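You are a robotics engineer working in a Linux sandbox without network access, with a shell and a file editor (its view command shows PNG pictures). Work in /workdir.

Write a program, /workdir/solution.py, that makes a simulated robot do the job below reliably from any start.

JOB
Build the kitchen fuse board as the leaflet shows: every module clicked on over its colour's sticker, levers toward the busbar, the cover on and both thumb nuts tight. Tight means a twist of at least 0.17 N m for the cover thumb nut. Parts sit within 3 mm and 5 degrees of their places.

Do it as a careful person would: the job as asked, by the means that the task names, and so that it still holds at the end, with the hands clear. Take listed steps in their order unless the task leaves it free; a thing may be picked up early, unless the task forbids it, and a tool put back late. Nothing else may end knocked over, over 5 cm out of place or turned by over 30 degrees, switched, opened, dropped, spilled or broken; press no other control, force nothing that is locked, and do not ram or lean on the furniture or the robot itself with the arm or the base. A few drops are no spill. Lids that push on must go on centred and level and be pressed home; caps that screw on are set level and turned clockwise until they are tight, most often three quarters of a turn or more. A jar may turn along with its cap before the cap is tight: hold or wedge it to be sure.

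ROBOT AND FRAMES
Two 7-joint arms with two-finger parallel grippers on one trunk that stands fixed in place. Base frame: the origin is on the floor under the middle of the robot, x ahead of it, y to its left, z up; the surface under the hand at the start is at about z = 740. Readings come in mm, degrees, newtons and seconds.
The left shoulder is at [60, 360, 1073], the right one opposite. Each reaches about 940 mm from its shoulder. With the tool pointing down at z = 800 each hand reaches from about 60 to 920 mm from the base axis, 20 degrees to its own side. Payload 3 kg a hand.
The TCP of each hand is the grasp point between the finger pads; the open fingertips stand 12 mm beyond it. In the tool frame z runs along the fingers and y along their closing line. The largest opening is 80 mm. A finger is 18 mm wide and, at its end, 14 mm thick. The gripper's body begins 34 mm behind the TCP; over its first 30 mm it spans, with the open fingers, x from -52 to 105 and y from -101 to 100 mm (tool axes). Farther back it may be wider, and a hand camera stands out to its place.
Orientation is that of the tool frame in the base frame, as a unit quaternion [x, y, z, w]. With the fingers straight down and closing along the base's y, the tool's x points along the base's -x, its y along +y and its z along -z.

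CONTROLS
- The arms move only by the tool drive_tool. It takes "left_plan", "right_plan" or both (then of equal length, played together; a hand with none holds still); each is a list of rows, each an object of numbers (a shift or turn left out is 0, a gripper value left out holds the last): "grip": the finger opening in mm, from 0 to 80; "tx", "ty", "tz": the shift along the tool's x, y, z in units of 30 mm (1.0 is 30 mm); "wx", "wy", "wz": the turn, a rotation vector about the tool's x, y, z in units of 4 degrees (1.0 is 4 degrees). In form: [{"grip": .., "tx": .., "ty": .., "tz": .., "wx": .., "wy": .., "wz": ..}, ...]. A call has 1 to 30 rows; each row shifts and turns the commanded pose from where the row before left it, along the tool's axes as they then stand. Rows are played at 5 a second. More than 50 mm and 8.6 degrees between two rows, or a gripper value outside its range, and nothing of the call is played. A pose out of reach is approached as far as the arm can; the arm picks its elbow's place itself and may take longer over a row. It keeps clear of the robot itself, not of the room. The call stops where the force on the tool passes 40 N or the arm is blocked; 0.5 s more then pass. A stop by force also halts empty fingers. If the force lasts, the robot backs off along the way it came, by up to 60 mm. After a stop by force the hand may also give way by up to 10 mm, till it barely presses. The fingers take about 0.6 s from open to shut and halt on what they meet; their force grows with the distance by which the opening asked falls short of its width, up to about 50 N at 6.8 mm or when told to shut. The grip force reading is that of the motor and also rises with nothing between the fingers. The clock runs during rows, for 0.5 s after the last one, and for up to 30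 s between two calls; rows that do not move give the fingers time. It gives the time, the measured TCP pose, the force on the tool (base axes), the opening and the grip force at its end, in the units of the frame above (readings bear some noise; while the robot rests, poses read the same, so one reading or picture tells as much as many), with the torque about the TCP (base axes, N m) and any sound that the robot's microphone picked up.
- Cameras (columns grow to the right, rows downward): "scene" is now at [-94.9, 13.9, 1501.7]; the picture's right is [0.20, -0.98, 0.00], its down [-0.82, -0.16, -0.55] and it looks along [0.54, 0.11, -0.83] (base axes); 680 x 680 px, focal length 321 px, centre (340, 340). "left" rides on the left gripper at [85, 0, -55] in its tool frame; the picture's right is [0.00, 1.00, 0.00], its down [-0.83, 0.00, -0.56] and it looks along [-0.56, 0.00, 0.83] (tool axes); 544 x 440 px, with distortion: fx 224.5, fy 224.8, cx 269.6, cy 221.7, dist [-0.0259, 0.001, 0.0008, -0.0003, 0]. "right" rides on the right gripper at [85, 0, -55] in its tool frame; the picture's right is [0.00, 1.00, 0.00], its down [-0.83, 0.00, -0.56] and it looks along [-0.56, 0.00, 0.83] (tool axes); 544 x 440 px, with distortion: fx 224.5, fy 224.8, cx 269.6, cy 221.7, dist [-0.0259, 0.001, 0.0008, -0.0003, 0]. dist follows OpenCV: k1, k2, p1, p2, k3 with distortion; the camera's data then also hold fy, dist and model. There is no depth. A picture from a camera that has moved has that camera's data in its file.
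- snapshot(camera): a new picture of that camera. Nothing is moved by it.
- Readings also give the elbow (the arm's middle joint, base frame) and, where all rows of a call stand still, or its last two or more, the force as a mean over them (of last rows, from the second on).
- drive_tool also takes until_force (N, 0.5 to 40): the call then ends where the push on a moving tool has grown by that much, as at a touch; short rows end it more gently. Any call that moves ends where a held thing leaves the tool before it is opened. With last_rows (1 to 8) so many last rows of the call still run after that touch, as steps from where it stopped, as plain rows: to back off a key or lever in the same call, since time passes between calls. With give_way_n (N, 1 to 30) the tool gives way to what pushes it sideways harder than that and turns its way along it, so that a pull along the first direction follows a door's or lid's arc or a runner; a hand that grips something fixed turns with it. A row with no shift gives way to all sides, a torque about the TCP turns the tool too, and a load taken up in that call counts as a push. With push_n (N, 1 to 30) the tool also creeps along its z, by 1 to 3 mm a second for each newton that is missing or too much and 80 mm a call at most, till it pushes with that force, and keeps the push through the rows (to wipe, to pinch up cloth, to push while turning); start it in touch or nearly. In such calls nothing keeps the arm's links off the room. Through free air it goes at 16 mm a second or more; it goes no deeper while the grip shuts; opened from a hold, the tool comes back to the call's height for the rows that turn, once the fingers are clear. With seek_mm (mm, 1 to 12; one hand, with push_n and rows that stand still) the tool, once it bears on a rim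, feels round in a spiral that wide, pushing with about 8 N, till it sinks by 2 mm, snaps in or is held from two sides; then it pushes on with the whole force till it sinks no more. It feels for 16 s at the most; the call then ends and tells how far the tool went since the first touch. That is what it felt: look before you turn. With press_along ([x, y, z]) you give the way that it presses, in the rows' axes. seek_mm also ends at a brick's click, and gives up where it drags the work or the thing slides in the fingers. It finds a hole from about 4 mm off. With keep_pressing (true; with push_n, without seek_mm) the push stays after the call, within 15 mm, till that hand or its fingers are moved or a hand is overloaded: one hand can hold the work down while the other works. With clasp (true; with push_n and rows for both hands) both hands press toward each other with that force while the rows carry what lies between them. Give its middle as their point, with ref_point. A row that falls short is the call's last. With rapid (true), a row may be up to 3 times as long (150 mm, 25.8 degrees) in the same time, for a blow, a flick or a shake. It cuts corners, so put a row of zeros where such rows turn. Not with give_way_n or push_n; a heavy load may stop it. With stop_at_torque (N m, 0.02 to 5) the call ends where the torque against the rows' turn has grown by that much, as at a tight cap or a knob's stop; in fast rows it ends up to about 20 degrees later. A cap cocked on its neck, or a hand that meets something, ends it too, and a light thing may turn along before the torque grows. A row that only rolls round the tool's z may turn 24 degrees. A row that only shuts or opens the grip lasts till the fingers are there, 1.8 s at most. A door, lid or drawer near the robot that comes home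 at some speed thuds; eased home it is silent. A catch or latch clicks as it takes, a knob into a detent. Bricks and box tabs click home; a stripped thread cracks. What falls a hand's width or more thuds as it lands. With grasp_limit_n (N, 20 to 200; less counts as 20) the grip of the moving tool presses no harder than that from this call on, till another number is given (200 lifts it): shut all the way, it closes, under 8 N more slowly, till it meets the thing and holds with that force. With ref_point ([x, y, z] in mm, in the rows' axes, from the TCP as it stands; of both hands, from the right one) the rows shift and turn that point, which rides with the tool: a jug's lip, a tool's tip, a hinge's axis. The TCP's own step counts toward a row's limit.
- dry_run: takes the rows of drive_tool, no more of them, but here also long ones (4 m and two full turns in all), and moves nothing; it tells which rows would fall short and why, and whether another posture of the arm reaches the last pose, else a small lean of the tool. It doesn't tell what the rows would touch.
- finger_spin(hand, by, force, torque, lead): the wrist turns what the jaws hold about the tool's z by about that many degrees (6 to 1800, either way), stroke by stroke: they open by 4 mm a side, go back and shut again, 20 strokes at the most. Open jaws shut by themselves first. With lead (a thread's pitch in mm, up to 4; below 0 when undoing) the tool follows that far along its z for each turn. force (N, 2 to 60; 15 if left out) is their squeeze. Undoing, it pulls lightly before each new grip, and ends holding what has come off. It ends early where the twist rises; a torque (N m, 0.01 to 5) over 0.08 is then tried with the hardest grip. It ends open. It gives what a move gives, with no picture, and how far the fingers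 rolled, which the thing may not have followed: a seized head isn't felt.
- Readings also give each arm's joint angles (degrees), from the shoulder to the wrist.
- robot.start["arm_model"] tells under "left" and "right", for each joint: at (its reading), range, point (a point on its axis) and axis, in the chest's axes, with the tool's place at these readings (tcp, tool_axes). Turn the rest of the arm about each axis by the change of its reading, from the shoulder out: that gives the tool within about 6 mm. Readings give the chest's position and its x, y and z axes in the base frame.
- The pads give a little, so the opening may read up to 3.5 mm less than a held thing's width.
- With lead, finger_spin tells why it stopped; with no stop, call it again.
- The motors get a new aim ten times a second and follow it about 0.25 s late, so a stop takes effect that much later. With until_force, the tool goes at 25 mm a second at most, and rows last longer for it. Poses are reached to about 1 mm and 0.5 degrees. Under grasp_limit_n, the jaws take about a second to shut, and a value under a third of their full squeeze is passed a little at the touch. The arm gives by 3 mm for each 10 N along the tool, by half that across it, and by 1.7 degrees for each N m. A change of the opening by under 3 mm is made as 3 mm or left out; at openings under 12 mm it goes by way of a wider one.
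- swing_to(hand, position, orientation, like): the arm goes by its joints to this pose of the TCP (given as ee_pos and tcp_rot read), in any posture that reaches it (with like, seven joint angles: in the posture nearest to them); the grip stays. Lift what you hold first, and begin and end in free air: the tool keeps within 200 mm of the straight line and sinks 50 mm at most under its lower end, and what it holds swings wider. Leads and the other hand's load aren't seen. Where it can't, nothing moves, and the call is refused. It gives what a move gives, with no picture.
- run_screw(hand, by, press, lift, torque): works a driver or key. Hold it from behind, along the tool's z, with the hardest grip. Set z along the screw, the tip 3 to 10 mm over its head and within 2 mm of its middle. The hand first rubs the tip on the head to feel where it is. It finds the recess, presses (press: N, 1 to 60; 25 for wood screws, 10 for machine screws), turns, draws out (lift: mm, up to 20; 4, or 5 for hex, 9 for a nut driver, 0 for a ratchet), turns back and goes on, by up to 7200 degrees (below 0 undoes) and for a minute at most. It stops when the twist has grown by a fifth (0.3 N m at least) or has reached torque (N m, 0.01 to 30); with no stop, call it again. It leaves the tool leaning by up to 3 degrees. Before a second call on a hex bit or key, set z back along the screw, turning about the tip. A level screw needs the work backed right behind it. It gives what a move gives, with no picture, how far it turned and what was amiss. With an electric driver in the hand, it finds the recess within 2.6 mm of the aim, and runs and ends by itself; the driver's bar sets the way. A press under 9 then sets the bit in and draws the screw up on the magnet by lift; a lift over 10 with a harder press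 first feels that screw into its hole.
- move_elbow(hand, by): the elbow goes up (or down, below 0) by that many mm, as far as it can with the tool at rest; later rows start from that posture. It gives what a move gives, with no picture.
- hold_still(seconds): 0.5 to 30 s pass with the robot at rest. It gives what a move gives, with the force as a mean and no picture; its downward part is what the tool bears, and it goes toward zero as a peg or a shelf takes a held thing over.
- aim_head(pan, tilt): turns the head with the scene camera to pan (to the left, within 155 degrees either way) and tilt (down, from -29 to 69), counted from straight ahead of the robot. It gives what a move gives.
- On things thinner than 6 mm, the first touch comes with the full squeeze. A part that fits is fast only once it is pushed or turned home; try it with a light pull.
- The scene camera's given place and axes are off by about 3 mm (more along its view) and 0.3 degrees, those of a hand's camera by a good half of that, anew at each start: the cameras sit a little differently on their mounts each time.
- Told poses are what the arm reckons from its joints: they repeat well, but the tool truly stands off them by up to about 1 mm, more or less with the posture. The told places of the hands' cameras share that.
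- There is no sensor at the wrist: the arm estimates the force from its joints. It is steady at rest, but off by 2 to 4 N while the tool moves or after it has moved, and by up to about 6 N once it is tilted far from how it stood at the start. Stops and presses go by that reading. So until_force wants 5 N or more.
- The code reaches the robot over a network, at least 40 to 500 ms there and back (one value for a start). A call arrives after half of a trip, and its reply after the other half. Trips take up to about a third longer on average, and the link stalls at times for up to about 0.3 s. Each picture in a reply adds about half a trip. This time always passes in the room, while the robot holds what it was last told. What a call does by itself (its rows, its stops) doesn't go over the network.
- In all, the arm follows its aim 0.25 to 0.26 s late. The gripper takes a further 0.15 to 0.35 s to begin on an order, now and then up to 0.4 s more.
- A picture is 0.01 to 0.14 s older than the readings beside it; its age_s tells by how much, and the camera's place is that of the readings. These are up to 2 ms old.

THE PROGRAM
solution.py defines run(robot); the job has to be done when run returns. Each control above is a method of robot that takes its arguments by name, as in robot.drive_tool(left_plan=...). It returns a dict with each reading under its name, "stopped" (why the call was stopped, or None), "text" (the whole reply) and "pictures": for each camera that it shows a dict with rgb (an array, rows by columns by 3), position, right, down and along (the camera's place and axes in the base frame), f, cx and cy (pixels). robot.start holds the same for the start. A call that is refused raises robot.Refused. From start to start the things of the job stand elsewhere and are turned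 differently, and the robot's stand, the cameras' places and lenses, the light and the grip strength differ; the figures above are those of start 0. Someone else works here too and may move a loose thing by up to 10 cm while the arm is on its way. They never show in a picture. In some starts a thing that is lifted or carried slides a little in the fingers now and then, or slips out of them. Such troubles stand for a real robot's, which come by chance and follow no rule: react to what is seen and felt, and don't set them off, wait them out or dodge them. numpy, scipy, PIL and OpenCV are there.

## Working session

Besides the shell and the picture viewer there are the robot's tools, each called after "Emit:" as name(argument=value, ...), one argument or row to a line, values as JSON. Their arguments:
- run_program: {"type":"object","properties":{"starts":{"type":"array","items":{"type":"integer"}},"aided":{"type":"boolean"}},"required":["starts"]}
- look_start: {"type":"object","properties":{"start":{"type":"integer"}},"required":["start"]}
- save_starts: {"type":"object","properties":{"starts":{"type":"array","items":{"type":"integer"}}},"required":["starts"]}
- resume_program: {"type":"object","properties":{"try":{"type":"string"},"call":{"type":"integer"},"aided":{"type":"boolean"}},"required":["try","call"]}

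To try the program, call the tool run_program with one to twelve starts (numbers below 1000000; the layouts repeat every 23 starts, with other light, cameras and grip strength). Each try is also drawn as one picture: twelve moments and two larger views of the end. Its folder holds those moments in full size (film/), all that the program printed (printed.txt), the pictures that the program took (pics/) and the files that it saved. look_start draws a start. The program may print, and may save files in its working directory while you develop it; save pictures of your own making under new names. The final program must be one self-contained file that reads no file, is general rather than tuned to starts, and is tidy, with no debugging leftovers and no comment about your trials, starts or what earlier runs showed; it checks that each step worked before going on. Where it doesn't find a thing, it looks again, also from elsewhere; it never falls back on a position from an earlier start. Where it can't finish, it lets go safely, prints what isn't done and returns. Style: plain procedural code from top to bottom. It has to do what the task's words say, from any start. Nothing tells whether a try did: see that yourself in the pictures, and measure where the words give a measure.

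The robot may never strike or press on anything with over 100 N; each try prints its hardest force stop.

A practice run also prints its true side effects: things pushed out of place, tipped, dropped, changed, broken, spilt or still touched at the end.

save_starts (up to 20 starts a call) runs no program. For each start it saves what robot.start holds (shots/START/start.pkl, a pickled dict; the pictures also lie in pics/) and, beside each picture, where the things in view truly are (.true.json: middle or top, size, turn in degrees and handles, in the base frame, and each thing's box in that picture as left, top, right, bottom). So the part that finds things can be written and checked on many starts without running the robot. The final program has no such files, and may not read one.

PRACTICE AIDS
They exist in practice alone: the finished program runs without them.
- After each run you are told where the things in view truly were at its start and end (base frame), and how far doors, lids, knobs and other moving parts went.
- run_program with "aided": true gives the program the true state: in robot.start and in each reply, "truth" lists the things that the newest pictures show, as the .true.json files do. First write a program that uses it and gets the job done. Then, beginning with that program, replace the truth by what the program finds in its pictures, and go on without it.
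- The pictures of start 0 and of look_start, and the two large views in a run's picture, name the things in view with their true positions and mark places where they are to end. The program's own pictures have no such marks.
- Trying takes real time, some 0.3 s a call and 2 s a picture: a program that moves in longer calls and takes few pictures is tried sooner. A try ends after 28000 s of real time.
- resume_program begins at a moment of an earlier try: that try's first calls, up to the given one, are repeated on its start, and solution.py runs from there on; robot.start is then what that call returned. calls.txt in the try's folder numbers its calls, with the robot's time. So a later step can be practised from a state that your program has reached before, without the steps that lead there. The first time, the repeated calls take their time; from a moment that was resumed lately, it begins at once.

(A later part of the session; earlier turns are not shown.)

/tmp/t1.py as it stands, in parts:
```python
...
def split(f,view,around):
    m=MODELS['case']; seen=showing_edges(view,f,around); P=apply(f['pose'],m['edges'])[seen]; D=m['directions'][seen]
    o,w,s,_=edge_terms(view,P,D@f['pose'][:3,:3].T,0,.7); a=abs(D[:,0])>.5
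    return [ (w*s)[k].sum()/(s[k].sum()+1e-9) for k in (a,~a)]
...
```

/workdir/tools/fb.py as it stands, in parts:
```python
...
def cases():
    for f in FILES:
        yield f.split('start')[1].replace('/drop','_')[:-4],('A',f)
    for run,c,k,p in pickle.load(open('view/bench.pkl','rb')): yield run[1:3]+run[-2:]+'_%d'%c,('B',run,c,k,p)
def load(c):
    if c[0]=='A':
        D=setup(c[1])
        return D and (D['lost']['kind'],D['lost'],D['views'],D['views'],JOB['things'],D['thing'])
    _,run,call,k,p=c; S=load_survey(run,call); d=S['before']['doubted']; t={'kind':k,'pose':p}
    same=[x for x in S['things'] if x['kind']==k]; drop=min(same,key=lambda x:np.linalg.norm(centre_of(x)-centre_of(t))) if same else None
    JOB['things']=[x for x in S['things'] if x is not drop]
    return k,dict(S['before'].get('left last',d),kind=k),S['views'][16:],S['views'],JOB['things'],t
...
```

Emit:
run_program(
  starts=[108,109,110,111,112,113,114,115,116,117,118,119],
)

```text
start 108: the program ran to its end; ended at 1785 s after 1235 calls; force stops 0; side effects: none; picture: runs/044_start108/film.png
truly, at the start (base frame, mm): fuse board case middle [570.0, 25.0, 776.0], turned 179.0 degrees; cable entry grommet middle [273.0, -30.0, 751.0], turned -130.0 degrees; cable entry grommet middle [313.0, 105.0, 751.0], turned -56.0 degrees; cable entry grommet middle [321.0, -246.0, 751.0], turned 35.0 degrees; yellow busbar middle [268.0, 170.0, 753.0], turned 84.0 degrees; fuse board cover middle [570.0, -157.0, 754.0], turned 180.0 degrees; red isolator middle [346.0, -76.0, 777.0], turned 163.0 degrees; yellow safety trip middle [236.0, -116.0, 758.0], turned 167.0 degrees; black hob breaker middle [779.0, -130.0, 777.0], turned 169.0 degrees; purple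 oven breaker middle [794.0, 24.0, 777.0], turned 167.0 degrees; blue worktop breaker middle [404.0, -82.0, 777.0], turned 176.0 degrees; orange washer breaker middle [745.0, 58.0, 777.0], turned 176.0 degrees; pink fridge breaker middle [843.0, -103.0, 777.0], turned -173.0 degrees; green lighting breaker middle [738.0, -67.0, 777.0], turned 180.0 degrees; blanking module middle [720.0, 279.0, 749.0], turned 4.0 degrees; rail end stop middle [819.0, 149.0, 759.0], turned 163.0 degrees
truly, at the end (base frame, mm): fuse board case middle [570.0, 24.0, 776.0], turned 179.0 degrees; cable entry grommet middle [516.0, -53.0, 758.0], turned -1.0 degrees; cable entry grommet middle [620.0, -56.0, 758.0], turned 178.0 degrees; cable entry grommet middle [568.0, -54.0, 758.0], turned 179.0 degrees; fuse board cover middle [569.0, 23.0, 784.0], turned 179.0 degrees; red isolator middle [651.0, 22.0, 783.0], turned 179.0 degrees; yellow safety trip middle [615.0, 23.0, 783.0], turned 178.0 degrees; black hob breaker middle [588.0, 23.0, 783.0], turned 179.0 degrees; purple oven breaker middle [570.0, 24.0, 783.0], turned 179.0 degrees; blue worktop breaker middle [552.0, 24.0, 782.0], turned 179.0 degrees; orange washer breaker middle [534.0, 24.0, 783.0], turned 179.0 degrees; pink fridge breaker middle [517.0, 25.0, 782.0], turned 179.0 degrees; green lighting breaker middle [499.0, 25.0, 783.0], turned 179.0 degrees; blanking module middle [480.0, 25.0, 779.0], turned -1.0 degrees; cover thumb nut middle [467.0, 82.0, 806.0], turned 0.0 degrees; cover thumb nut middle [672.0, -35.0, 806.0], turned 165.0 degrees
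The fuse board is built and both nuts are tight.

start 109: the program ran to its end; ended at 1668 s after 1224 calls; force stops 1, the hardest at 42 N; side effects: none; picture: runs/044_start109/film.png
truly, at the start (base frame, mm): fuse board case middle [563.0, 99.0, 776.0], turned 94.0 degrees; cable entry grommet middle [229.0, -155.0, 751.0], turned 104.0 degrees; cable entry grommet middle [373.0, -9.0, 751.0], turned 80.0 degrees; cable entry grommet middle [424.0, -12.0, 751.0], turned 148.0 degrees; yellow busbar middle [433.0, 93.0, 753.0], turned -77.0 degrees; fuse board cover middle [566.0, -155.0, 754.0], turned 178.0 degrees; red isolator middle [321.0, -190.0, 758.0], turned -14.0 degrees; yellow safety trip middle [305.0, -48.0, 758.0], turned 9.0 degrees; black hob breaker middle [792.0, 29.0, 777.0], turned 167.0 degrees; purple oven breaker middle [895.0, -18.0, 777.0], turned -166.0 degrees; blue worktop breaker middle [411.0, -130.0, 777.0], turned -176.0 degrees; orange washer breaker middle [691.0, -11.0, 777.0], turned -161.0 degrees; pink fridge breaker middle [854.0, -24.0, 777.0], turned 180.0 degrees; green lighting breaker middle [722.0, -110.0, 777.0], turned 177.0 degrees; blanking module middle [859.0, -126.0, 773.0], turned -93.0 degrees; rail end stop middle [734.0, 174.0, 759.0], turned 173.0 degrees
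truly, at the end (base frame, mm): fuse board case middle [564.0, 100.0, 776.0], turned 94.0 degrees; cable entry grommet middle [488.0, 43.0, 758.0], turned -86.0 degrees; cable entry grommet middle [482.0, 147.0, 758.0], turned 94.0 degrees; cable entry grommet middle [485.0, 95.0, 758.0], turned -86.0 degrees; fuse board cover middle [563.0, 101.0, 784.0], turned 94.0 degrees; red isolator middle [569.0, 19.0, 783.0], turned 93.0 degrees; yellow safety trip middle [566.0, 55.0, 783.0], turned 93.0 degrees; black hob breaker middle [565.0, 82.0, 783.0], turned 93.0 degrees; purple oven breaker middle [564.0, 100.0, 783.0], turned 94.0 degrees; blue worktop breaker middle [562.0, 118.0, 783.0], turned 93.0 degrees; orange washer breaker middle [561.0, 136.0, 783.0], turned 93.0 degrees; pink fridge breaker middle [560.0, 154.0, 783.0], turned 93.0 degrees; green lighting breaker middle [559.0, 172.0, 783.0], turned 94.0 degrees; blanking module middle [558.0, 190.0, 779.0], turned -86.0 degrees; cover thumb nut middle [613.0, 207.0, 806.0], turned -55.0 degrees; cover thumb nut middle [514.0, -7.0, 806.0], turned 25.0 degrees
The fuse board is built and both nuts are tight.

start 110: the program ran to its end; ended at 1786 s after 1279 calls; force stops 0; side effects: none; picture: runs/044_start110/film.png
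truly, at the start (base frame, mm): fuse board case middle [579.0, 33.0, 776.0], turned -180.0 degrees; cable entry grommet middle [323.0, -23.0, 751.0], turned 148.0 degrees; cable entry grommet middle [419.0, 75.0, 751.0], turned -121.0 degrees; cable entry grommet middle [495.0, 171.0, 751.0], turned 110.0 degrees; yellow busbar middle [296.0, 67.0, 753.0], turned -168.0 degrees; fuse board cover middle [567.0, -165.0, 754.0], turned 180.0 degrees; red isolator middle [350.0, -214.0, 758.0], turned 92.0 degrees; yellow safety trip middle [241.0, -186.0, 758.0], turned 18.0 degrees; black hob breaker middle [784.0, -28.0, 777.0], turned -178.0 degrees; purple oven breaker middle [792.0, 72.0, 777.0], turned 175.0 degrees; blue worktop breaker middle [410.0, -117.0, 777.0], turned -170.0 degrees; orange washer breaker middle [706.0, 187.0, 777.0], turned -167.0 degrees; pink fridge breaker middle [875.0, -16.0, 777.0], turned -165.0 degrees; green lighting breaker middle [737.0, -45.0, 777.0], turned 180.0 degrees; blanking module middle [866.0, -118.0, 749.0], turned 67.0 degrees; rail end stop middle [847.0, 141.0, 759.0], turned 160.0 degrees
truly, at the end (base frame, mm): fuse board case middle [577.0, 29.0, 776.0], turned 180.0 degrees; cable entry grommet middle [577.0, -50.0, 758.0], turned 0.0 degrees; cable entry grommet middle [525.0, -49.0, 758.0], turned 0.0 degrees; cable entry grommet middle [629.0, -49.0, 758.0], turned 0.0 degrees; fuse board cover middle [577.0, 30.0, 784.0], turned 180.0 degrees; red isolator middle [658.0, 29.0, 783.0], turned 180.0 degrees; yellow safety trip middle [622.0, 29.0, 783.0], turned -180.0 degrees; black hob breaker middle [595.0, 29.0, 783.0], turned -180.0 degrees; purple oven breaker middle [577.0, 29.0, 783.0],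 turned -180.0 degrees; blue worktop breaker middle [559.0, 29.0, 783.0], turned 180.0 degrees; orange washer breaker middle [541.0, 29.0, 783.0], turned 180.0 degrees; pink fridge breaker middle [523.0, 29.0, 783.0], turned 180.0 degrees; green lighting breaker middle [505.0, 29.0, 783.0], turned 180.0 degrees; blanking module middle [486.0, 29.0, 779.0], turned 0.0 degrees; cover thumb nut middle [473.0, 85.0, 806.0], turned -94.0 degrees; cover thumb nut middle [681.0, -27.0, 806.0], turned 73.0 degrees
The fuse board is built and both nuts are tight.

start 111: the program ran to its end; ended at 2185 s after 1495 calls; force stops 1, the hardest at 43 N; side effects: none; picture: runs/044_start111/film.png
truly, at the start (base frame, mm): fuse board case middle [575.0, -77.0, 776.0], turned -179.0 degrees; cable entry grommet middle [354.0, -62.0, 751.0], turned 164.0 degrees; cable entry grommet middle [313.0, 39.0, 751.0], turned -89.0 degrees; cable entry grommet middle [402.0, 20.0, 751.0], turned 75.0 degrees; yellow busbar middle [310.0, -280.0, 753.0], turned -4.0 degrees; fuse board cover middle [564.0, -259.0, 754.0], turned 178.0 degrees; red isolator middle [355.0, -199.0, 777.0], turned 173.0 degrees; yellow safety trip middle [265.0, -184.0, 758.0], turned -2.0 degrees; black hob breaker middle [767.0, -254.0, 777.0], turned 178.0 degrees; purple oven breaker middle [897.0, -133.0, 777.0], turned 176.0 degrees; blue worktop breaker middle [411.0, -211.0, 777.0], turned 179.0 degrees; orange washer breaker middle [738.0, -47.0, 777.0], turned -176.0 degrees; pink fridge breaker middle [784.0, -54.0, 777.0], turned -176.0 degrees; green lighting breaker middle [751.0, -151.0, 777.0], turned -177.0 degrees; blanking module middle [858.0, -301.0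, 749.0], turned -109.0 degrees; rail end stop middle [763.0, 39.0, 759.0], turned -179.0 degrees
truly, at the end (base frame, mm): fuse board case middle [574.0, -77.0, 776.0], turned -180.0 degrees; cable entry grommet middle [626.0, -155.0, 758.0], turned -180.0 degrees; cable entry grommet middle [574.0, -156.0, 758.0], turned -1.0 degrees; cable entry grommet middle [522.0, -156.0, 758.0], turned -180.0 degrees; fuse board cover middle [573.0, -77.0, 784.0], turned -180.0 degrees; red isolator middle [655.0, -77.0, 783.0], turned -180.0 degrees; yellow safety trip middle [619.0, -77.0, 783.0], turned -179.0 degrees; black hob breaker middle [592.0, -77.0, 783.0], turned -180.0 degrees; purple oven breaker middle [574.0, -77.0, 783.0], turned -180.0 degrees; blue worktop breaker middle [556.0, -77.0, 783.0], turned -179.0 degrees; orange washer breaker middle [538.0, -77.0, 783.0], turned -180.0 degrees; pink fridge breaker middle [520.0, -78.0, 783.0], turned -180.0 degrees; green lighting breaker middle [502.0, -78.0, 783.0], turned -180.0 degrees; blanking module middle [483.0, -78.0, 779.0], turned 0.0 degrees; cover thumb nut middle [469.0, -22.0, 806.0], turned -73.0 degrees; cover thumb nut middle [678.0, -133.0, 806.0], turned -54.0 degrees
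The fuse board is built and both nuts are tight.

start 112: the program ran to its end; ended at 1976 s after 1389 calls; force stops 0; side effects: none; picture: runs/044_start112/film.png
truly, at the start (base frame, mm): fuse board case middle [572.0, 22.0, 776.0], turned -175.0 degrees; cable entry grommet middle [310.0, -39.0, 751.0], turned 144.0 degrees; cable entry grommet middle [382.0, -8.0, 751.0], turned -27.0 degrees; cable entry grommet middle [220.0, -84.0, 751.0], turned -50.0 degrees; yellow busbar middle [497.0, 220.0, 753.0], turned -36.0 degrees; fuse board cover middle [577.0, -201.0, 754.0], turned 174.0 degrees; red isolator middle [315.0, -144.0, 758.0], turned -135.0 degrees; yellow safety trip middle [265.0, -268.0, 758.0], turned 166.0 degrees; black hob breaker middle [779.0, -40.0, 777.0], turned 168.0 degrees; purple oven breaker middle [883.0, -87.0, 777.0], turned -164.0 degrees; blue worktop breaker middle [400.0, -221.0, 777.0], turned 172.0 degrees; orange washer breaker middle [738.0, 82.0, 777.0], turned 172.0 degrees; pink fridge breaker middle [835.0, -95.0, 777.0], turned 180.0 degrees; green lighting breaker middle [754.0, -157.0, 777.0], turned 179.0 degrees; blanking module middle [868.0, -226.0, 749.0], turned 87.0 degrees; rail end stop middle [795.0, 116.0, 759.0], turned -156.0 degrees
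truly, at the end (base frame, mm): fuse board case middle [569.0, 24.0, 776.0], turned -175.0 degrees; cable entry grommet middle [576.0, -55.0, 758.0], turned 5.0 degrees; cable entry grommet middle [524.0, -60.0, 758.0], turned 5.0 degrees; cable entry grommet middle [628.0, -50.0, 758.0], turned -175.0 degrees; fuse board cover middle [569.0, 23.0, 784.0], turned -175.0 degrees; red isolator middle [649.0, 31.0, 783.0], turned -175.0 degrees; yellow safety trip middle [614.0, 28.0, 783.0], turned -175.0 degrees; black hob breaker middle [587.0, 25.0, 783.0], turned -175.0 degrees; purple oven breaker middle [569.0, 24.0, 783.0], turned -175.0 degrees; blue worktop breaker middle [551.0, 22.0, 783.0], turned -175.0 degrees; orange washer breaker middle [533.0, 20.0, 783.0], turned -175.0 degrees; pink fridge breaker middle [515.0, 19.0, 783.0], turned -175.0 degrees; green lighting breaker middle [497.0, 17.0, 783.0], turned -175.0 degrees; blanking module middle [479.0, 16.0, 779.0], turned 5.0 degrees; cover thumb nut middle [677.0, -23.0, 806.0], turned 167.0 degrees; cover thumb nut middle [460.0, 70.0, 806.0], turned -167.0 degrees
The fuse board is built and both nuts are tight.

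start 113: the program ran to its end; ended at 2771 s after 1646 calls; force stops 0; side effects: none; picture: runs/044_start113/film.png
truly, at the start (base frame, mm): fuse board case middle [620.0, -15.0, 776.0], turned 180.0 degrees; cable entry grommet middle [373.0, -184.0, 751.0], turned -140.0 degrees; cable entry grommet middle [491.0, 134.0, 751.0], turned 139.0 degrees; cable entry grommet middle [338.0, 147.0, 751.0], turned -131.0 degrees; yellow busbar middle [589.0, 167.0, 753.0], turned -139.0 degrees; fuse board cover middle [636.0, -211.0, 754.0], turned -178.0 degrees; red isolator middle [344.0, -105.0, 777.0], turned -177.0 degrees; yellow safety trip middle [301.0, -293.0, 758.0], turned -12.0 degrees; black hob breaker middle [835.0, -42.0, 777.0], turned 175.0 degrees; purple oven breaker middle [825.0, -146.0, 777.0], turned -172.0 degrees; blue worktop breaker middle [451.0, -103.0, 777.0], turned 158.0 degrees; orange washer breaker middle [772.0, 2.0, 777.0], turned 180.0 degrees; pink fridge breaker middle [895.0, -176.0, 777.0], turned 152.0 degrees; green lighting breaker middle [787.0, -95.0, 777.0], turned 180.0 degrees; blanking module middle [713.0, 169.0, 749.0], turned 73.0 degrees; rail end stop middle [821.0, 98.0, 759.0], turned -161.0 degrees
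truly, at the end (base frame, mm): fuse board case middle [618.0, -19.0, 776.0], turned -179.0 degrees; cable entry grommet middle [568.0, -98.0, 758.0], turned 1.0 degrees; cable entry grommet middle [672.0, -96.0, 758.0], turned 0.0 degrees; cable entry grommet middle [620.0, -97.0, 758.0], turned 1.0 degrees; fuse board cover middle [619.0, -19.0, 784.0], turned -179.0 degrees; red isolator middle [699.0, -17.0, 783.0], turned -179.0 degrees; yellow safety trip middle [663.0, -18.0, 783.0], turned -179.0 degrees; black hob breaker middle [636.0, -19.0, 783.0], turned -179.0 degrees; purple oven breaker middle [618.0, -19.0, 783.0], turned -179.0 degrees; blue worktop breaker middle [600.0, -19.0, 783.0], turned -179.0 degrees; orange washer breaker middle [582.0, -20.0, 783.0], turned -179.0 degrees; pink fridge breaker middle [564.0, -20.0, 783.0], turned -179.0 degrees; green lighting breaker middle [546.0, -20.0, 783.0], turned -179.0 degrees; blanking module middle [528.0, -21.0, 779.0], turned 1.0 degrees; cover thumb nut middle [513.0, 35.0, 806.0], turned -93.0 degrees; cover thumb nut middle [723.0, -73.0, 806.0], turned 169.0 degrees
The fuse board is built and both nuts are tight.

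start 114: the program ran to its end; ended at 2210 s after 1458 calls; force stops 1, the hardest at 43 N; side effects: none; picture: runs/044_start114/film.png
truly, at the start (base frame, mm): fuse board case middle [519.0, 34.0, 776.0], turned -175.0 degrees; cable entry grommet middle [368.0, -237.0, 751.0], turned 153.0 degrees; cable entry grommet middle [334.0, 120.0, 751.0], turned 142.0 degrees; cable entry grommet middle [364.0, -177.0, 751.0], turned -96.0 degrees; yellow busbar middle [359.0, 243.0, 753.0], turned -33.0 degrees; fuse board cover middle [585.0, -166.0, 754.0], turned -178.0 degrees; red isolator middle [274.0, -210.0, 758.0], turned -144.0 degrees; yellow safety trip middle [252.0, 112.0, 758.0], turned -82.0 degrees; black hob breaker middle [791.0, -55.0, 777.0], turned 164.0 degrees; purple oven breaker middle [900.0, -66.0, 777.0], turned -179.0 degrees; blue worktop breaker middle [432.0, -116.0, 777.0], turned 179.0 degrees; orange washer breaker middle [689.0, 182.0, 777.0], turned 167.0 degrees; pink fridge breaker middle [842.0, -81.0, 777.0], turned 171.0 degrees; green lighting breaker middle [713.0, 25.0, 777.0], turned 171.0 degrees; blanking module middle [813.0, 216.0, 749.0], turned -127.0 degrees; rail end stop middle [750.0, -10.0, 759.0], turned 176.0 degrees
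truly, at the end (base frame, mm): fuse board case middle [518.0, 34.0, 776.0], turned -175.0 degrees; cable entry grommet middle [473.0, -48.0, 758.0], turned 5.0 degrees; cable entry grommet middle [525.0, -44.0, 758.0], turned 5.0 degrees; cable entry grommet middle [577.0, -39.0, 758.0], turned 5.0 degrees; fuse board cover middle [519.0, 34.0, 784.0], turned -175.0 degrees; red isolator middle [599.0, 41.0, 783.0], turned -175.0 degrees; yellow safety trip middle [563.0, 38.0, 783.0], turned -175.0 degrees; black hob breaker middle [536.0, 36.0, 783.0], turned -176.0 degrees; purple oven breaker middle [518.0, 34.0, 783.0], turned -175.0 degrees; blue worktop breaker middle [500.0, 33.0, 783.0], turned -175.0 degrees; orange washer breaker middle [482.0, 31.0, 783.0], turned -175.0 degrees; pink fridge breaker middle [464.0, 30.0, 783.0], turned -175.0 degrees; green lighting breaker middle [446.0, 28.0, 783.0], turned -175.0 degrees; blanking module middle [429.0, 27.0, 779.0], turned 5.0 degrees; cover thumb nut middle [626.0, -13.0, 806.0], turned 158.0 degrees; cover thumb nut middle [410.0, 82.0, 806.0], turned 155.0 degrees
The fuse board is built and both nuts are tight.

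start 115: the program ran to its end; ended at 1712 s after 1270 calls; force stops 1, the hardest at 42 N; side effects: none; picture: runs/044_start115/film.png
truly, at the start (base frame, mm): fuse board case middle [552.0, 125.0, 776.0], turned 177.0 degrees; cable entry grommet middle [640.0, 247.0, 751.0], turned 120.0 degrees; cable entry grommet middle [599.0, 337.0, 751.0], turned 61.0 degrees; cable entry grommet middle [307.0, 60.0, 751.0], turned 79.0 degrees; yellow busbar middle [338.0, 178.0, 753.0], turned -97.0 degrees; fuse board cover middle [571.0, -58.0, 754.0], turned -180.0 degrees; red isolator middle [354.0, -53.0, 758.0], turned -171.0 degrees; yellow safety trip middle [245.0, -46.0, 758.0], turned -46.0 degrees; black hob breaker middle [794.0, -4.0, 777.0], turned 169.0 degrees; purple oven breaker middle [788.0, 150.0, 777.0], turned 166.0 degrees; blue worktop breaker middle [355.0, 51.0, 777.0], turned 169.0 degrees; orange washer breaker middle [731.0, 272.0, 777.0], turned 168.0 degrees; pink fridge breaker middle [851.0, -17.0, 777.0], turned 161.0 degrees; green lighting breaker middle [715.0, 126.0, 777.0], turned -180.0 degrees; blanking module middle [874.0, 372.0, 749.0], turned 116.0 degrees; rail end stop middle [849.0, 270.0, 759.0], turned -165.0 degrees
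truly, at the end (base frame, mm): fuse board case middle [552.0, 125.0, 776.0], turned 177.0 degrees; cable entry grommet middle [547.0, 47.0, 758.0], turned -3.0 degrees; cable entry grommet middle [599.0, 44.0, 758.0], turned 177.0 degrees; cable entry grommet middle [495.0, 50.0, 758.0], turned 176.0 degrees; fuse board cover middle [552.0, 125.0, 784.0], turned 177.0 degrees; red isolator middle [633.0, 120.0, 783.0], turned 177.0 degrees; yellow safety trip middle [597.0, 122.0, 783.0], turned 177.0 degrees; black hob breaker middle [570.0, 124.0, 783.0], turned 177.0 degrees; purple oven breaker middle [552.0, 125.0, 783.0], turned 177.0 degrees; blue worktop breaker middle [534.0, 126.0, 783.0], turned 176.0 degrees; orange washer breaker middle [516.0, 127.0, 783.0], turned 177.0 degrees; pink fridge breaker middle [498.0, 128.0, 783.0], turned 177.0 degrees; green lighting breaker middle [480.0, 129.0, 783.0], turned 177.0 degrees; blanking module middle [462.0, 130.0, 779.0], turned -3.0 degrees; cover thumb nut middle [652.0, 63.0, 806.0], turned -106.0 degrees; rail end stop middle [656.0, 119.0, 765.0], turned -3.0 degrees
The fuse board is built and both nuts are tight.

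start 116: the program ran to its end; ended at 2226 s after 1267 calls; force stops 1, the hardest at 40 N; side effects: none; picture: runs/044_start116/film.png
truly, at the start (base frame, mm): fuse board case middle [522.0, 87.0, 776.0], turned 172.0 degrees; cable entry grommet middle [346.0, 207.0, 751.0], turned 129.0 degrees; cable entry grommet middle [245.0, 97.0, 751.0], turned -54.0 degrees; cable entry grommet middle [358.0, -27.0, 751.0], turned -125.0 degrees; yellow busbar middle [565.0, 236.0, 753.0], turned -179.0 degrees; fuse board cover middle [557.0, -120.0, 754.0], turned 177.0 degrees; red isolator middle [342.0, -178.0, 758.0], turned 51.0 degrees; yellow safety trip middle [259.0, -140.0, 758.0], turned -8.0 degrees; black hob breaker middle [775.0, -8.0, 777.0], turned 179.0 degrees; purple oven breaker middle [869.0, -95.0, 777.0], turned -179.0 degrees; blue worktop breaker middle [403.0, -70.0, 777.0], turned 180.0 degrees; orange washer breaker middle [741.0, 146.0, 777.0], turned -176.0 degrees; pink fridge breaker middle [759.0, -119.0, 777.0], turned -168.0 degrees; green lighting breaker middle [707.0, 22.0, 777.0], turned -174.0 degrees; blanking module middle [907.0, 209.0, 749.0], turned -16.0 degrees; rail end stop middle [815.0, 110.0, 759.0], turned -151.0 degrees
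truly, at the end (base frame, mm): fuse board case middle [516.0, 88.0, 776.0], turned 171.0 degrees; cable entry grommet middle [556.0, 2.0, 758.0], turned -9.0 degrees; cable entry grommet middle [504.0, 10.0, 758.0], turned 171.0 degrees; cable entry grommet middle [453.0, 19.0, 758.0], turned -9.0 degrees; fuse board cover middle [515.0, 89.0, 784.0], turned 171.0 degrees; red isolator middle [596.0, 76.0, 782.0], turned 171.0 degrees; yellow safety trip middle [561.0, 81.0, 783.0], turned 171.0 degrees; black hob breaker middle [534.0, 86.0, 783.0], turned 171.0 degrees; purple oven breaker middle [516.0, 88.0, 783.0], turned 171.0 degrees; blue worktop breaker middle [498.0, 91.0, 783.0], turned 171.0 degrees; orange washer breaker middle [481.0, 94.0, 783.0], turned 171.0 degrees; pink fridge breaker middle [463.0, 97.0, 783.0], turned 171.0 degrees; green lighting breaker middle [445.0, 99.0, 783.0], turned 171.0 degrees; blanking module middle [428.0, 102.0, 779.0], turned 171.0 degrees; cover thumb nut middle [422.0, 160.0, 806.0], turned 96.0 degrees; cover thumb nut middle [610.0, 17.0, 806.0], turned -71.0 degrees
The fuse board is built and both nuts are tight.

start 117: the program ran to its end; ended at 2028 s after 1324 calls; force stops 0; side effects: none; picture: runs/044_start117/film.png
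truly, at the start (base frame, mm): fuse board case middle [564.0, -25.0, 776.0], turned 180.0 degrees; cable entry grommet middle [279.0, -42.0, 751.0], turned -82.0 degrees; cable entry grommet middle [364.0, -250.0, 751.0], turned 113.0 degrees; cable entry grommet middle [310.0, -78.0, 751.0], turned 97.0 degrees; yellow busbar middle [282.0, 52.0, 753.0], turned 178.0 degrees; fuse board cover middle [579.0, -226.0, 754.0], turned -180.0 degrees; red isolator middle [537.0, 137.0, 758.0], turned 104.0 degrees; yellow safety trip middle [271.0, -288.0, 758.0], turned -115.0 degrees; black hob breaker middle [794.0, -41.0, 777.0], turned 172.0 degrees; purple oven breaker middle [884.0, -88.0, 777.0], turned 180.0 degrees; blue worktop breaker middle [391.0, -175.0, 777.0], turned 160.0 degrees; orange washer breaker middle [694.0, 120.0, 777.0], turned 165.0 degrees; pink fridge breaker middle [848.0, -93.0, 777.0], turned 179.0 degrees; green lighting breaker middle [731.0, 19.0, 777.0], turned -155.0 degrees; blanking module middle [822.0, -243.0, 749.0], turned 175.0 degrees; rail end stop middle [804.0, 41.0, 759.0], turned 166.0 degrees
truly, at the end (base frame, mm): fuse board case middle [562.0, -25.0, 776.0], turned 180.0 degrees; cable entry grommet middle [510.0, -103.0, 758.0], turned 180.0 degrees; cable entry grommet middle [562.0, -104.0, 758.0], turned -1.0 degrees; cable entry grommet middle [614.0, -104.0, 758.0], turned -1.0 degrees; fuse board cover middle [563.0, -25.0, 784.0], turned 180.0 degrees; red isolator middle [643.0, -26.0, 783.0], turned 179.0 degrees; yellow safety trip middle [607.0, -26.0, 783.0], turned 179.0 degrees; black hob breaker middle [580.0, -26.0, 783.0], turned 179.0 degrees; purple oven breaker middle [562.0, -25.0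, 783.0], turned 179.0 degrees; blue worktop breaker middle [544.0, -25.0, 783.0], turned 180.0 degrees; orange washer breaker middle [526.0, -25.0, 783.0], turned 179.0 degrees; pink fridge breaker middle [508.0, -25.0, 783.0], turned 179.0 degrees; green lighting breaker middle [490.0, -25.0, 783.0], turned 179.0 degrees; blanking module middle [472.0, -24.0, 779.0], turned 180.0 degrees; cover thumb nut middle [459.0, 31.0, 806.0], turned -127.0 degrees; cover thumb nut middle [666.0, -82.0, 806.0], turned 55.0 degrees
The fuse board is built and both nuts are tight.

start 118: the program ran to its end; ended at 2151 s after 1510 calls; force stops 1, the hardest at 42 N; side effects: none; picture: runs/044_start118/film.png
truly, at the start (base frame, mm): fuse board case middle [569.0, -14.0, 776.0], turned -178.0 degrees; cable entry grommet middle [519.0, 223.0, 751.0], turned -28.0 degrees; cable entry grommet middle [241.0, -46.0, 751.0], turned -118.0 degrees; cable entry grommet middle [300.0, -34.0, 751.0], turned 13.0 degrees; yellow busbar middle [253.0, 152.0, 753.0], turned 60.0 degrees; fuse board cover middle [570.0, -207.0, 754.0], turned 180.0 degrees; red isolator middle [389.0, -269.0, 758.0], turned 105.0 degrees; yellow safety trip middle [318.0, -110.0, 758.0], turned -158.0 degrees; black hob breaker middle [792.0, -31.0, 777.0], turned -173.0 degrees; purple oven breaker middle [754.0, -221.0, 777.0], turned -172.0 degrees; blue worktop breaker middle [408.0, -159.0, 777.0], turned -179.0 degrees; orange washer breaker middle [734.0, 63.0, 777.0], turned -173.0 degrees; pink fridge breaker middle [814.0, -199.0, 777.0], turned 147.0 degrees; green lighting breaker middle [745.0, -74.0, 777.0], turned 175.0 degrees; blanking module middle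 [812.0, 162.0, 749.0], turned 3.0 degrees; rail end stop middle [871.0, -88.0, 759.0], turned -158.0 degrees
truly, at the end (base frame, mm): fuse board case middle [566.0, -14.0, 776.0], turned -179.0 degrees; cable entry grommet middle [620.0, -91.0, 758.0], turned -179.0 degrees; cable entry grommet middle [568.0, -92.0, 758.0], turned 1.0 degrees; cable entry grommet middle [516.0, -93.0, 758.0], turned -179.0 degrees; fuse board cover middle [565.0, -14.0, 784.0], turned -179.0 degrees; red isolator middle [647.0, -12.0, 783.0], turned -179.0 degrees; yellow safety trip middle [611.0, -13.0, 783.0], turned -179.0 degrees; black hob breaker middle [584.0, -13.0, 783.0], turned -179.0 degrees; purple oven breaker middle [566.0, -14.0, 783.0], turned -179.0 degrees; blue worktop breaker middle [548.0, -14.0, 783.0], turned -179.0 degrees; orange washer breaker middle [530.0, -14.0, 783.0], turned -179.0 degrees; pink fridge breaker middle [512.0, -14.0, 783.0], turned -179.0 degrees; green lighting breaker middle [494.0, -15.0, 783.0], turned -179.0 degrees; blanking module middle [476.0, -15.0, 779.0], turned 1.0 degrees; cover thumb nut middle [461.0, 41.0, 806.0], turned -12.0 degrees; cover thumb nut middle [671.0, -68.0, 806.0], turned 136.0 degrees
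The fuse board is built and both nuts are tight.

start 119: the program ran to its end; ended at 2429 s after 1433 calls; force stops 0; side effects: none; picture: runs/044_start119/film.png
truly, at the start (base frame, mm): fuse board case middle [565.0, 20.0, 776.0], turned -179.0 degrees; cable entry grommet middle [361.0, 225.0, 751.0], turned -156.0 degrees; cable entry grommet middle [429.0, 263.0, 751.0], turned -38.0 degrees; cable entry grommet middle [294.0, -188.0, 751.0], turned 114.0 degrees; yellow busbar middle [234.0, 44.0, 753.0], turned 97.0 degrees; fuse board cover middle [570.0, -157.0, 754.0], turned 180.0 degrees; red isolator middle [303.0, -99.0, 777.0], turned 163.0 degrees; yellow safety trip middle [308.0, 64.0, 758.0], turned 178.0 degrees; black hob breaker middle [791.0, -6.0, 777.0], turned 170.0 degrees; purple oven breaker middle [899.0, -118.0, 777.0], turned 168.0 degrees; blue worktop breaker middle [399.0, -168.0, 777.0], turned 175.0 degrees; orange washer breaker middle [674.0, 181.0, 777.0], turned 160.0 degrees; pink fridge breaker middle [742.0, -141.0, 777.0], turned -162.0 degrees; green lighting breaker middle [745.0, 12.0, 777.0], turned 180.0 degrees; blanking module middle [563.0, 242.0, 749.0], turned 169.0 degrees; rail end stop middle [838.0, -56.0, 759.0], turned -161.0 degrees
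truly, at the end (base frame, mm): fuse board case middle [564.0, 21.0, 776.0], turned -179.0 degrees; cable entry grommet middle [617.0, -58.0, 758.0], turned 1.0 degrees; cable entry grommet middle [565.0, -57.0, 758.0], turned -179.0 degrees; cable entry grommet middle [513.0, -59.0, 758.0], turned -180.0 degrees; fuse board cover middle [565.0, 20.0, 784.0], turned -179.0 degrees; red isolator middle [645.0, 22.0, 783.0], turned -179.0 degrees; yellow safety trip middle [609.0, 21.0, 783.0], turned -180.0 degrees; black hob breaker middle [582.0, 21.0, 783.0], turned -180.0 degrees; purple oven breaker middle [564.0, 21.0, 783.0], turned -179.0 degrees; blue worktop breaker middle [546.0, 21.0, 783.0], turned -179.0 degrees; orange washer breaker middle [528.0, 20.0, 783.0], turned -179.0 degrees; pink fridge breaker middle [510.0, 20.0, 783.0], turned -179.0 degrees; green lighting breaker middle [492.0, 20.0, 783.0], turned -179.0 degrees; blanking module middle [474.0, 20.0, 779.0], turned 1.0 degrees; cover thumb nut middle [459.0, 75.0, 806.0], turned -131.0 degrees; cover thumb nut middle [668.0, -34.0, 806.0], turned 84.0 degrees
The fuse board is built and both nuts are tight.
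```

```bash
cd /workdir; cmp solution.py final_044.py && echo "solution = final_044"; cmp solution.py runs/044_start108/solution.py && echo "same as run"; cat tools/hidden.py; echo ------; cat tools/setbacks.py; ls runs/044_start115 runs/044_start115/film; ls runs/044_start115/pics | tail -5
```

```text
solution = final_044
same as run
# measures the parts under the cover in the last pictures of the open case; hidden.py RUN x y yaw
import sys; A=sys.argv[1:]; sys.argv=['x']
exec(open('/workdir/tools/env.py').read())
JOB['table']=740.0; JOB['case']=None
run=A[0]; pics=sorted((f for f in glob.glob(run+'/pics/*.png') if 'scene' not in f),key=lambda f:int(os.path.basename(f).split('_')[0]))
k=-19 if not run.endswith('92') else -22
def view(f):
    j=json.load(open(f[:-4]+'.json')); j['rgb']=cv2.imread(f)[...,::-1]; h='left' if 'left' in f else 'right'
    axes=np.array([j[a] for a in('right','down','along')]).T; tool=axes@M0[:3,:3].T
    return make_view(j,h,np.array(j['position'])-tool@M0[:3,3],50)
parts=[(kind,seats[0]) for kind,seats in steps() if kind not in('cover','nut')]
build_model('case',kind_blocks()['case'])
import copy; bare=copy.deepcopy(MODELS['case']); MODELS['bare']=bare
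for kind,seat in parts: add_to_case(kind,seat)
res={}
for f in pics[k-24:k+1]:
    v=view(f); best=None
    for yaw in (0,180):
        c=fit({'kind':'case','pose':flat(float(A[1]),float(A[2]),740,float(A[3])+yaw)},[v],np.array([3,3,2,.4,.4,2]),[],blurs=(4,3,2,1.5,1,.7,.7))
        if best is None or c['sharpness']>best['sharpness']: best=c
    if best['sharpness']<0.3 or best['samples']<300: continue
    for n,(kind,seat) in enumerate(parts):
        if kind not in('busbar','neutral bar','earth bar','end stop'): continue
        place=best['pose']@seat; others=[dict(kind='bare',pose=best['pose'])]+[dict(kind=q,pose=best['pose']@s) for m,(q,s) in enumerate(parts) if m!=n]
        t=fit(dict(kind=kind,pose=place),[v],np.full(6,2.0),others)
        if t['samples']>30 and t['sharpness']>0.3:
            d=np.linalg.inv(place)@t['pose']; res.setdefault((n,kind),[]).append(np.r_[apply(d,[MODELS[kind]['middle']])[0]-MODELS[kind]['middle'],rotation_vector(d)])
out=[]
for n,(kind,seat) in enumerate(parts):
    if kind in('busbar','neutral bar','earth bar','end stop'):
        r=res.get((n,kind)); m=r and np.median(r[-3:] if kind=='end stop' else r,0)
        out.append('%s %s'%(kind[:7],'unseen' if not r else '%.1fmm %.1fdeg (%d)'%(np.linalg.norm(m[:3]),np.linalg.norm(m[3:]),len(r))))
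print(run[-2:],'; '.join(out))
------
import sys,glob,cv2,json,numpy as np,os
rows=[]
for s in sys.argv[2:]:
    run='runs/%s_start%s'%(sys.argv[1],s)
    pics=sorted((f for f in glob.glob(run+'/pics/*.png') if 'scene' not in f),key=lambda f:int(os.path.basename(f).split('_')[0]))[2:]
    c=[l.split() for l in open(run+'/calls.txt') if l[0].isdigit()]; sn=[int(x[0]) for x in c if x[-1]=='snapshot']
    pairs=[i for i in range(len(sn)-1) if sn[i+1]==sn[i]+1]; st=[p for i,p in enumerate(pairs) if i==0 or sn[p]-sn[pairs[i-1]]>12][1:]
    for i in st:
        j=i-1
        while j>i-9 and sn[j]-sn[j-1]<=4 and os.path.basename(pics[j-1]).split('_')[1]==os.path.basename(pics[i-1]).split('_')[1] and j>i-8: j-=1
        row=[]
        for k in (j-3,j-2,j-1,j,j+3,i+16):
            im=cv2.resize((255*(cv2.imread(pics[k])[:390]/255)**0.6).astype(np.uint8),None,fx=.55,fy=.55,interpolation=cv2.INTER_AREA); cv2.putText(im,'%s %d'%(s,sn[k]),(5,16),0,0.55,(0,255,255),2); row.append(im)
        rows.append(np.hstack(row))
cv2.imwrite('view/a.png',np.vstack(rows))
runs/044_start115:
calls.txt
film
film.png
pics
printed.txt
solution.py

runs/044_start115/film:
00_0s.png
01_70s.png
02_117s.png
03_194s.png
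04_288s.png
05_402s.png
06_612s.png
07_837s.png
08_1028s.png
09_1206s.png
10_1492s.png
11_1712s.png
986_left.png
991_left.json
991_left.png
993_left.json
993_left.png
```

View /workdir/runs/044_start115/film.png

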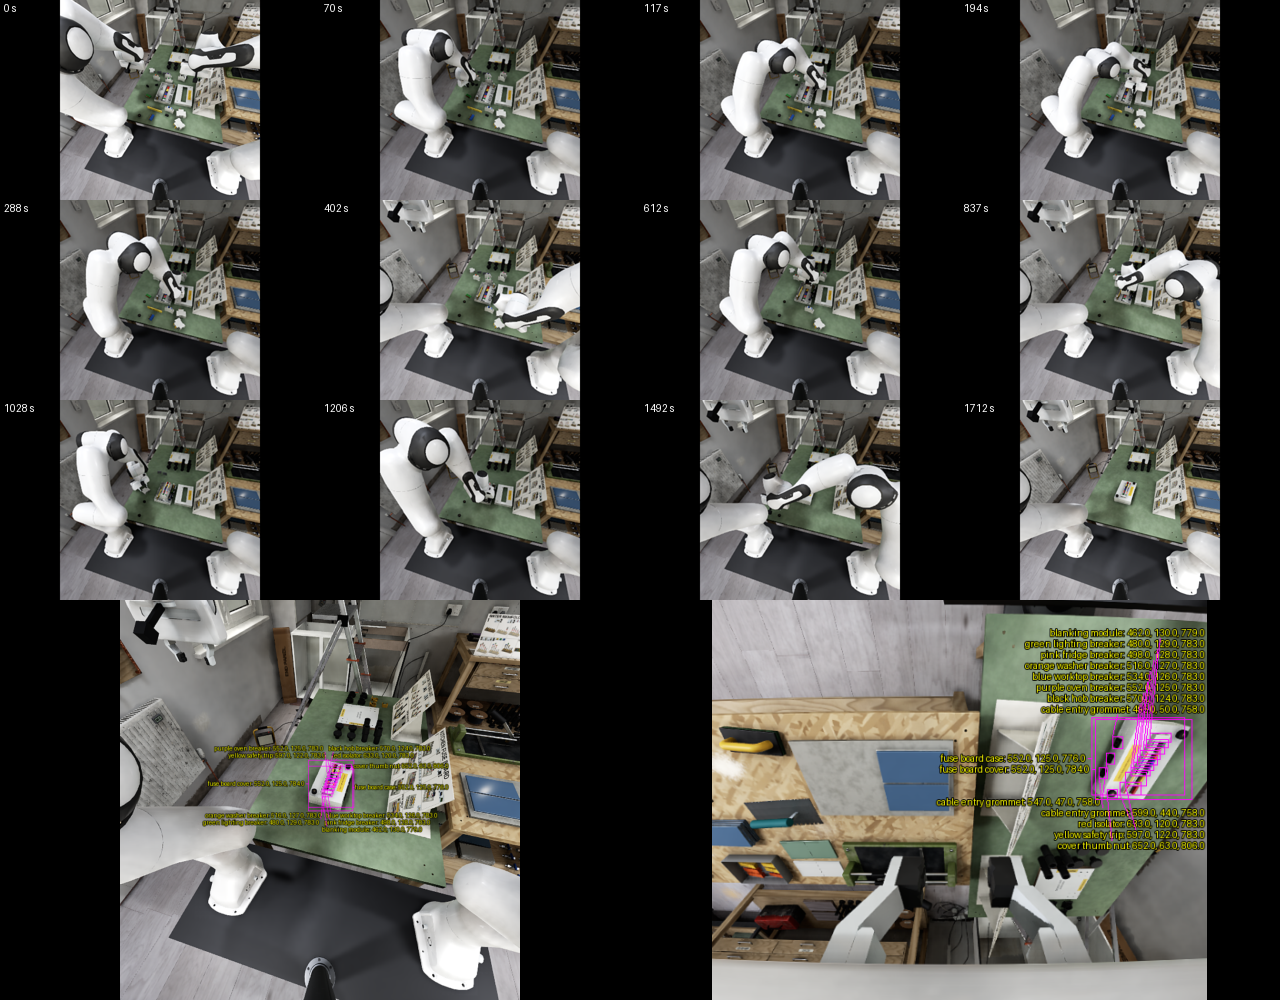

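```bash
cd /workdir; export OMP_NUM_THREADS=1; cat > tools/ends.py <<'EOF'
# ends.py BATCH START... : the last hand picture of each try, and the end view enlarged round the case
import sys,glob,cv2,json,numpy as np,os
A=[];B=[]
for s in sys.argv[2:]:
    run='runs/%s_start%s'%(sys.argv[1],s)
    pics=sorted((f for f in glob.glob(run+'/pics/*.png') if 'scene' not in f),key=lambda f:int(os.path.basename(f).split('_')[0]))
    im=(255*(cv2.imread(pics[-1])[:390]/255)**0.8).astype(np.uint8); im=cv2.resize(im,None,fx=.7,fy=.7,interpolation=cv2.INTER_AREA)
    cv2.putText(im,s,(5,20),0,0.7,(0,255,255),2); A.append(im)
    f=cv2.imread(sorted(glob.glob(run+'/film/*.png'))[-1]); B.append((s,f))
cv2.imwrite('view/a.png',np.vstack([np.hstack(A[k:k+4]) for k in range(0,12,4)]))
C=[]
for s,f in B:
    j=json.load(open('runs/%s_start%s/pics/000_scene.json'%(sys.argv[1],s)))
    p=np.array(CASES[s][:2]+[790.])-j['position'] if (CASES:=json.load(open('view/cases.json'))) else 0
    k=f.shape[0]/680; u=k*(j['cx']+j['f']*p@j['right']/(p@j['along'])); v=k*(j['cy']+j['f']*p@j['down']/(p@j['along']))
    z=2.8/k; im=cv2.warpAffine(f,np.array([[z,0,160-z*u],[0,z,160-z*v]]),(320,320),flags=cv2.INTER_CUBIC); cv2.putText(im,s,(5,20),0,0.7,(0,255,255),2); C.append(im)
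cv2.imwrite('view/b.png',np.vstack([np.hstack(C[k:k+4]) for k in range(0,12,4)]))
EOF
echo '{"108":[570,24,179],"109":[564,100,94],"110":[577,29,180],"111":[574,-77,180],"112":[569,24,-175],"113":[618,-19,-179],"114":[518,34,-175],"115":[552,125,177],"116":[516,88,171],"117":[562,-25,180],"118":[566,-14,-179],"119":[564,21,-179]}' > view/cases.json
python tools/ends.py 044 $(seq 108 119) && echo ok
python -c "
import json
for s,c in json.load(open('view/cases.json')).items(): print('runs/044_start'+s,*c)" | timeout 560 xargs -P2 -L1 python tools/hidden.py
```

```text
ok
09 busbar 0.4mm 0.9deg (13); neutral 1.7mm 0.4deg (9); earth b 1.0mm 0.6deg (11); end sto unseen; end sto 1.0mm 0.2deg (2)
08 busbar 0.6mm 1.7deg (11); neutral 0.6mm 0.6deg (11); earth b 0.3mm 0.6deg (9); end sto 3.2mm 1.0deg (1); end sto 0.9mm 0.5deg (1)
10 busbar 0.9mm 1.5deg (7); neutral 1.7mm 0.9deg (8); earth b 1.2mm 0.4deg (5); end sto 0.4mm 0.8deg (1); end sto 2.4mm 0.8deg (1)
11 busbar 1.2mm 1.3deg (11); neutral 1.2mm 0.4deg (6); earth b 0.8mm 0.2deg (6); end sto 4.5mm 2.9deg (3); end sto 0.5mm 1.7deg (2)
12 busbar 0.8mm 1.4deg (7); neutral 0.8mm 0.7deg (6); earth b 1.2mm 0.3deg (5); end sto unseen; end sto 1.0mm 1.5deg (1)
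13 busbar unseen; neutral unseen; earth b unseen; end sto unseen; end sto unseen
14 busbar 0.4mm 1.6deg (13); neutral 1.3mm 1.2deg (10); earth b 1.2mm 0.5deg (6); end sto 0.4mm 0.7deg (1); end sto unseen
15 busbar 0.6mm 0.4deg (7); neutral 1.3mm 1.8deg (5); earth b 2.2mm 0.8deg (2); end sto unseen; end sto unseen
17 busbar unseen; neutral unseen; earth b unseen; end sto unseen; end sto unseen
16 busbar 0.4mm 0.4deg (15); neutral 1.1mm 1.3deg (14); earth b 0.8mm 0.6deg (11); end sto 1.7mm 0.2deg (3); end sto 1.0mm 0.6deg (3)
19 busbar 0.4mm 0.5deg (10); neutral 1.6mm 0.7deg (8); earth b 2.2mm 0.5deg (8); end sto 0.6mm 0.6deg (1); end sto 1.1mm 3.0deg (1)
18 busbar 0.1mm 0.5deg (12); neutral 1.8mm 1.8deg (13); earth b 1.1mm 0.8deg (11); end sto unseen; end sto 1.1mm 0.3deg (2)
```

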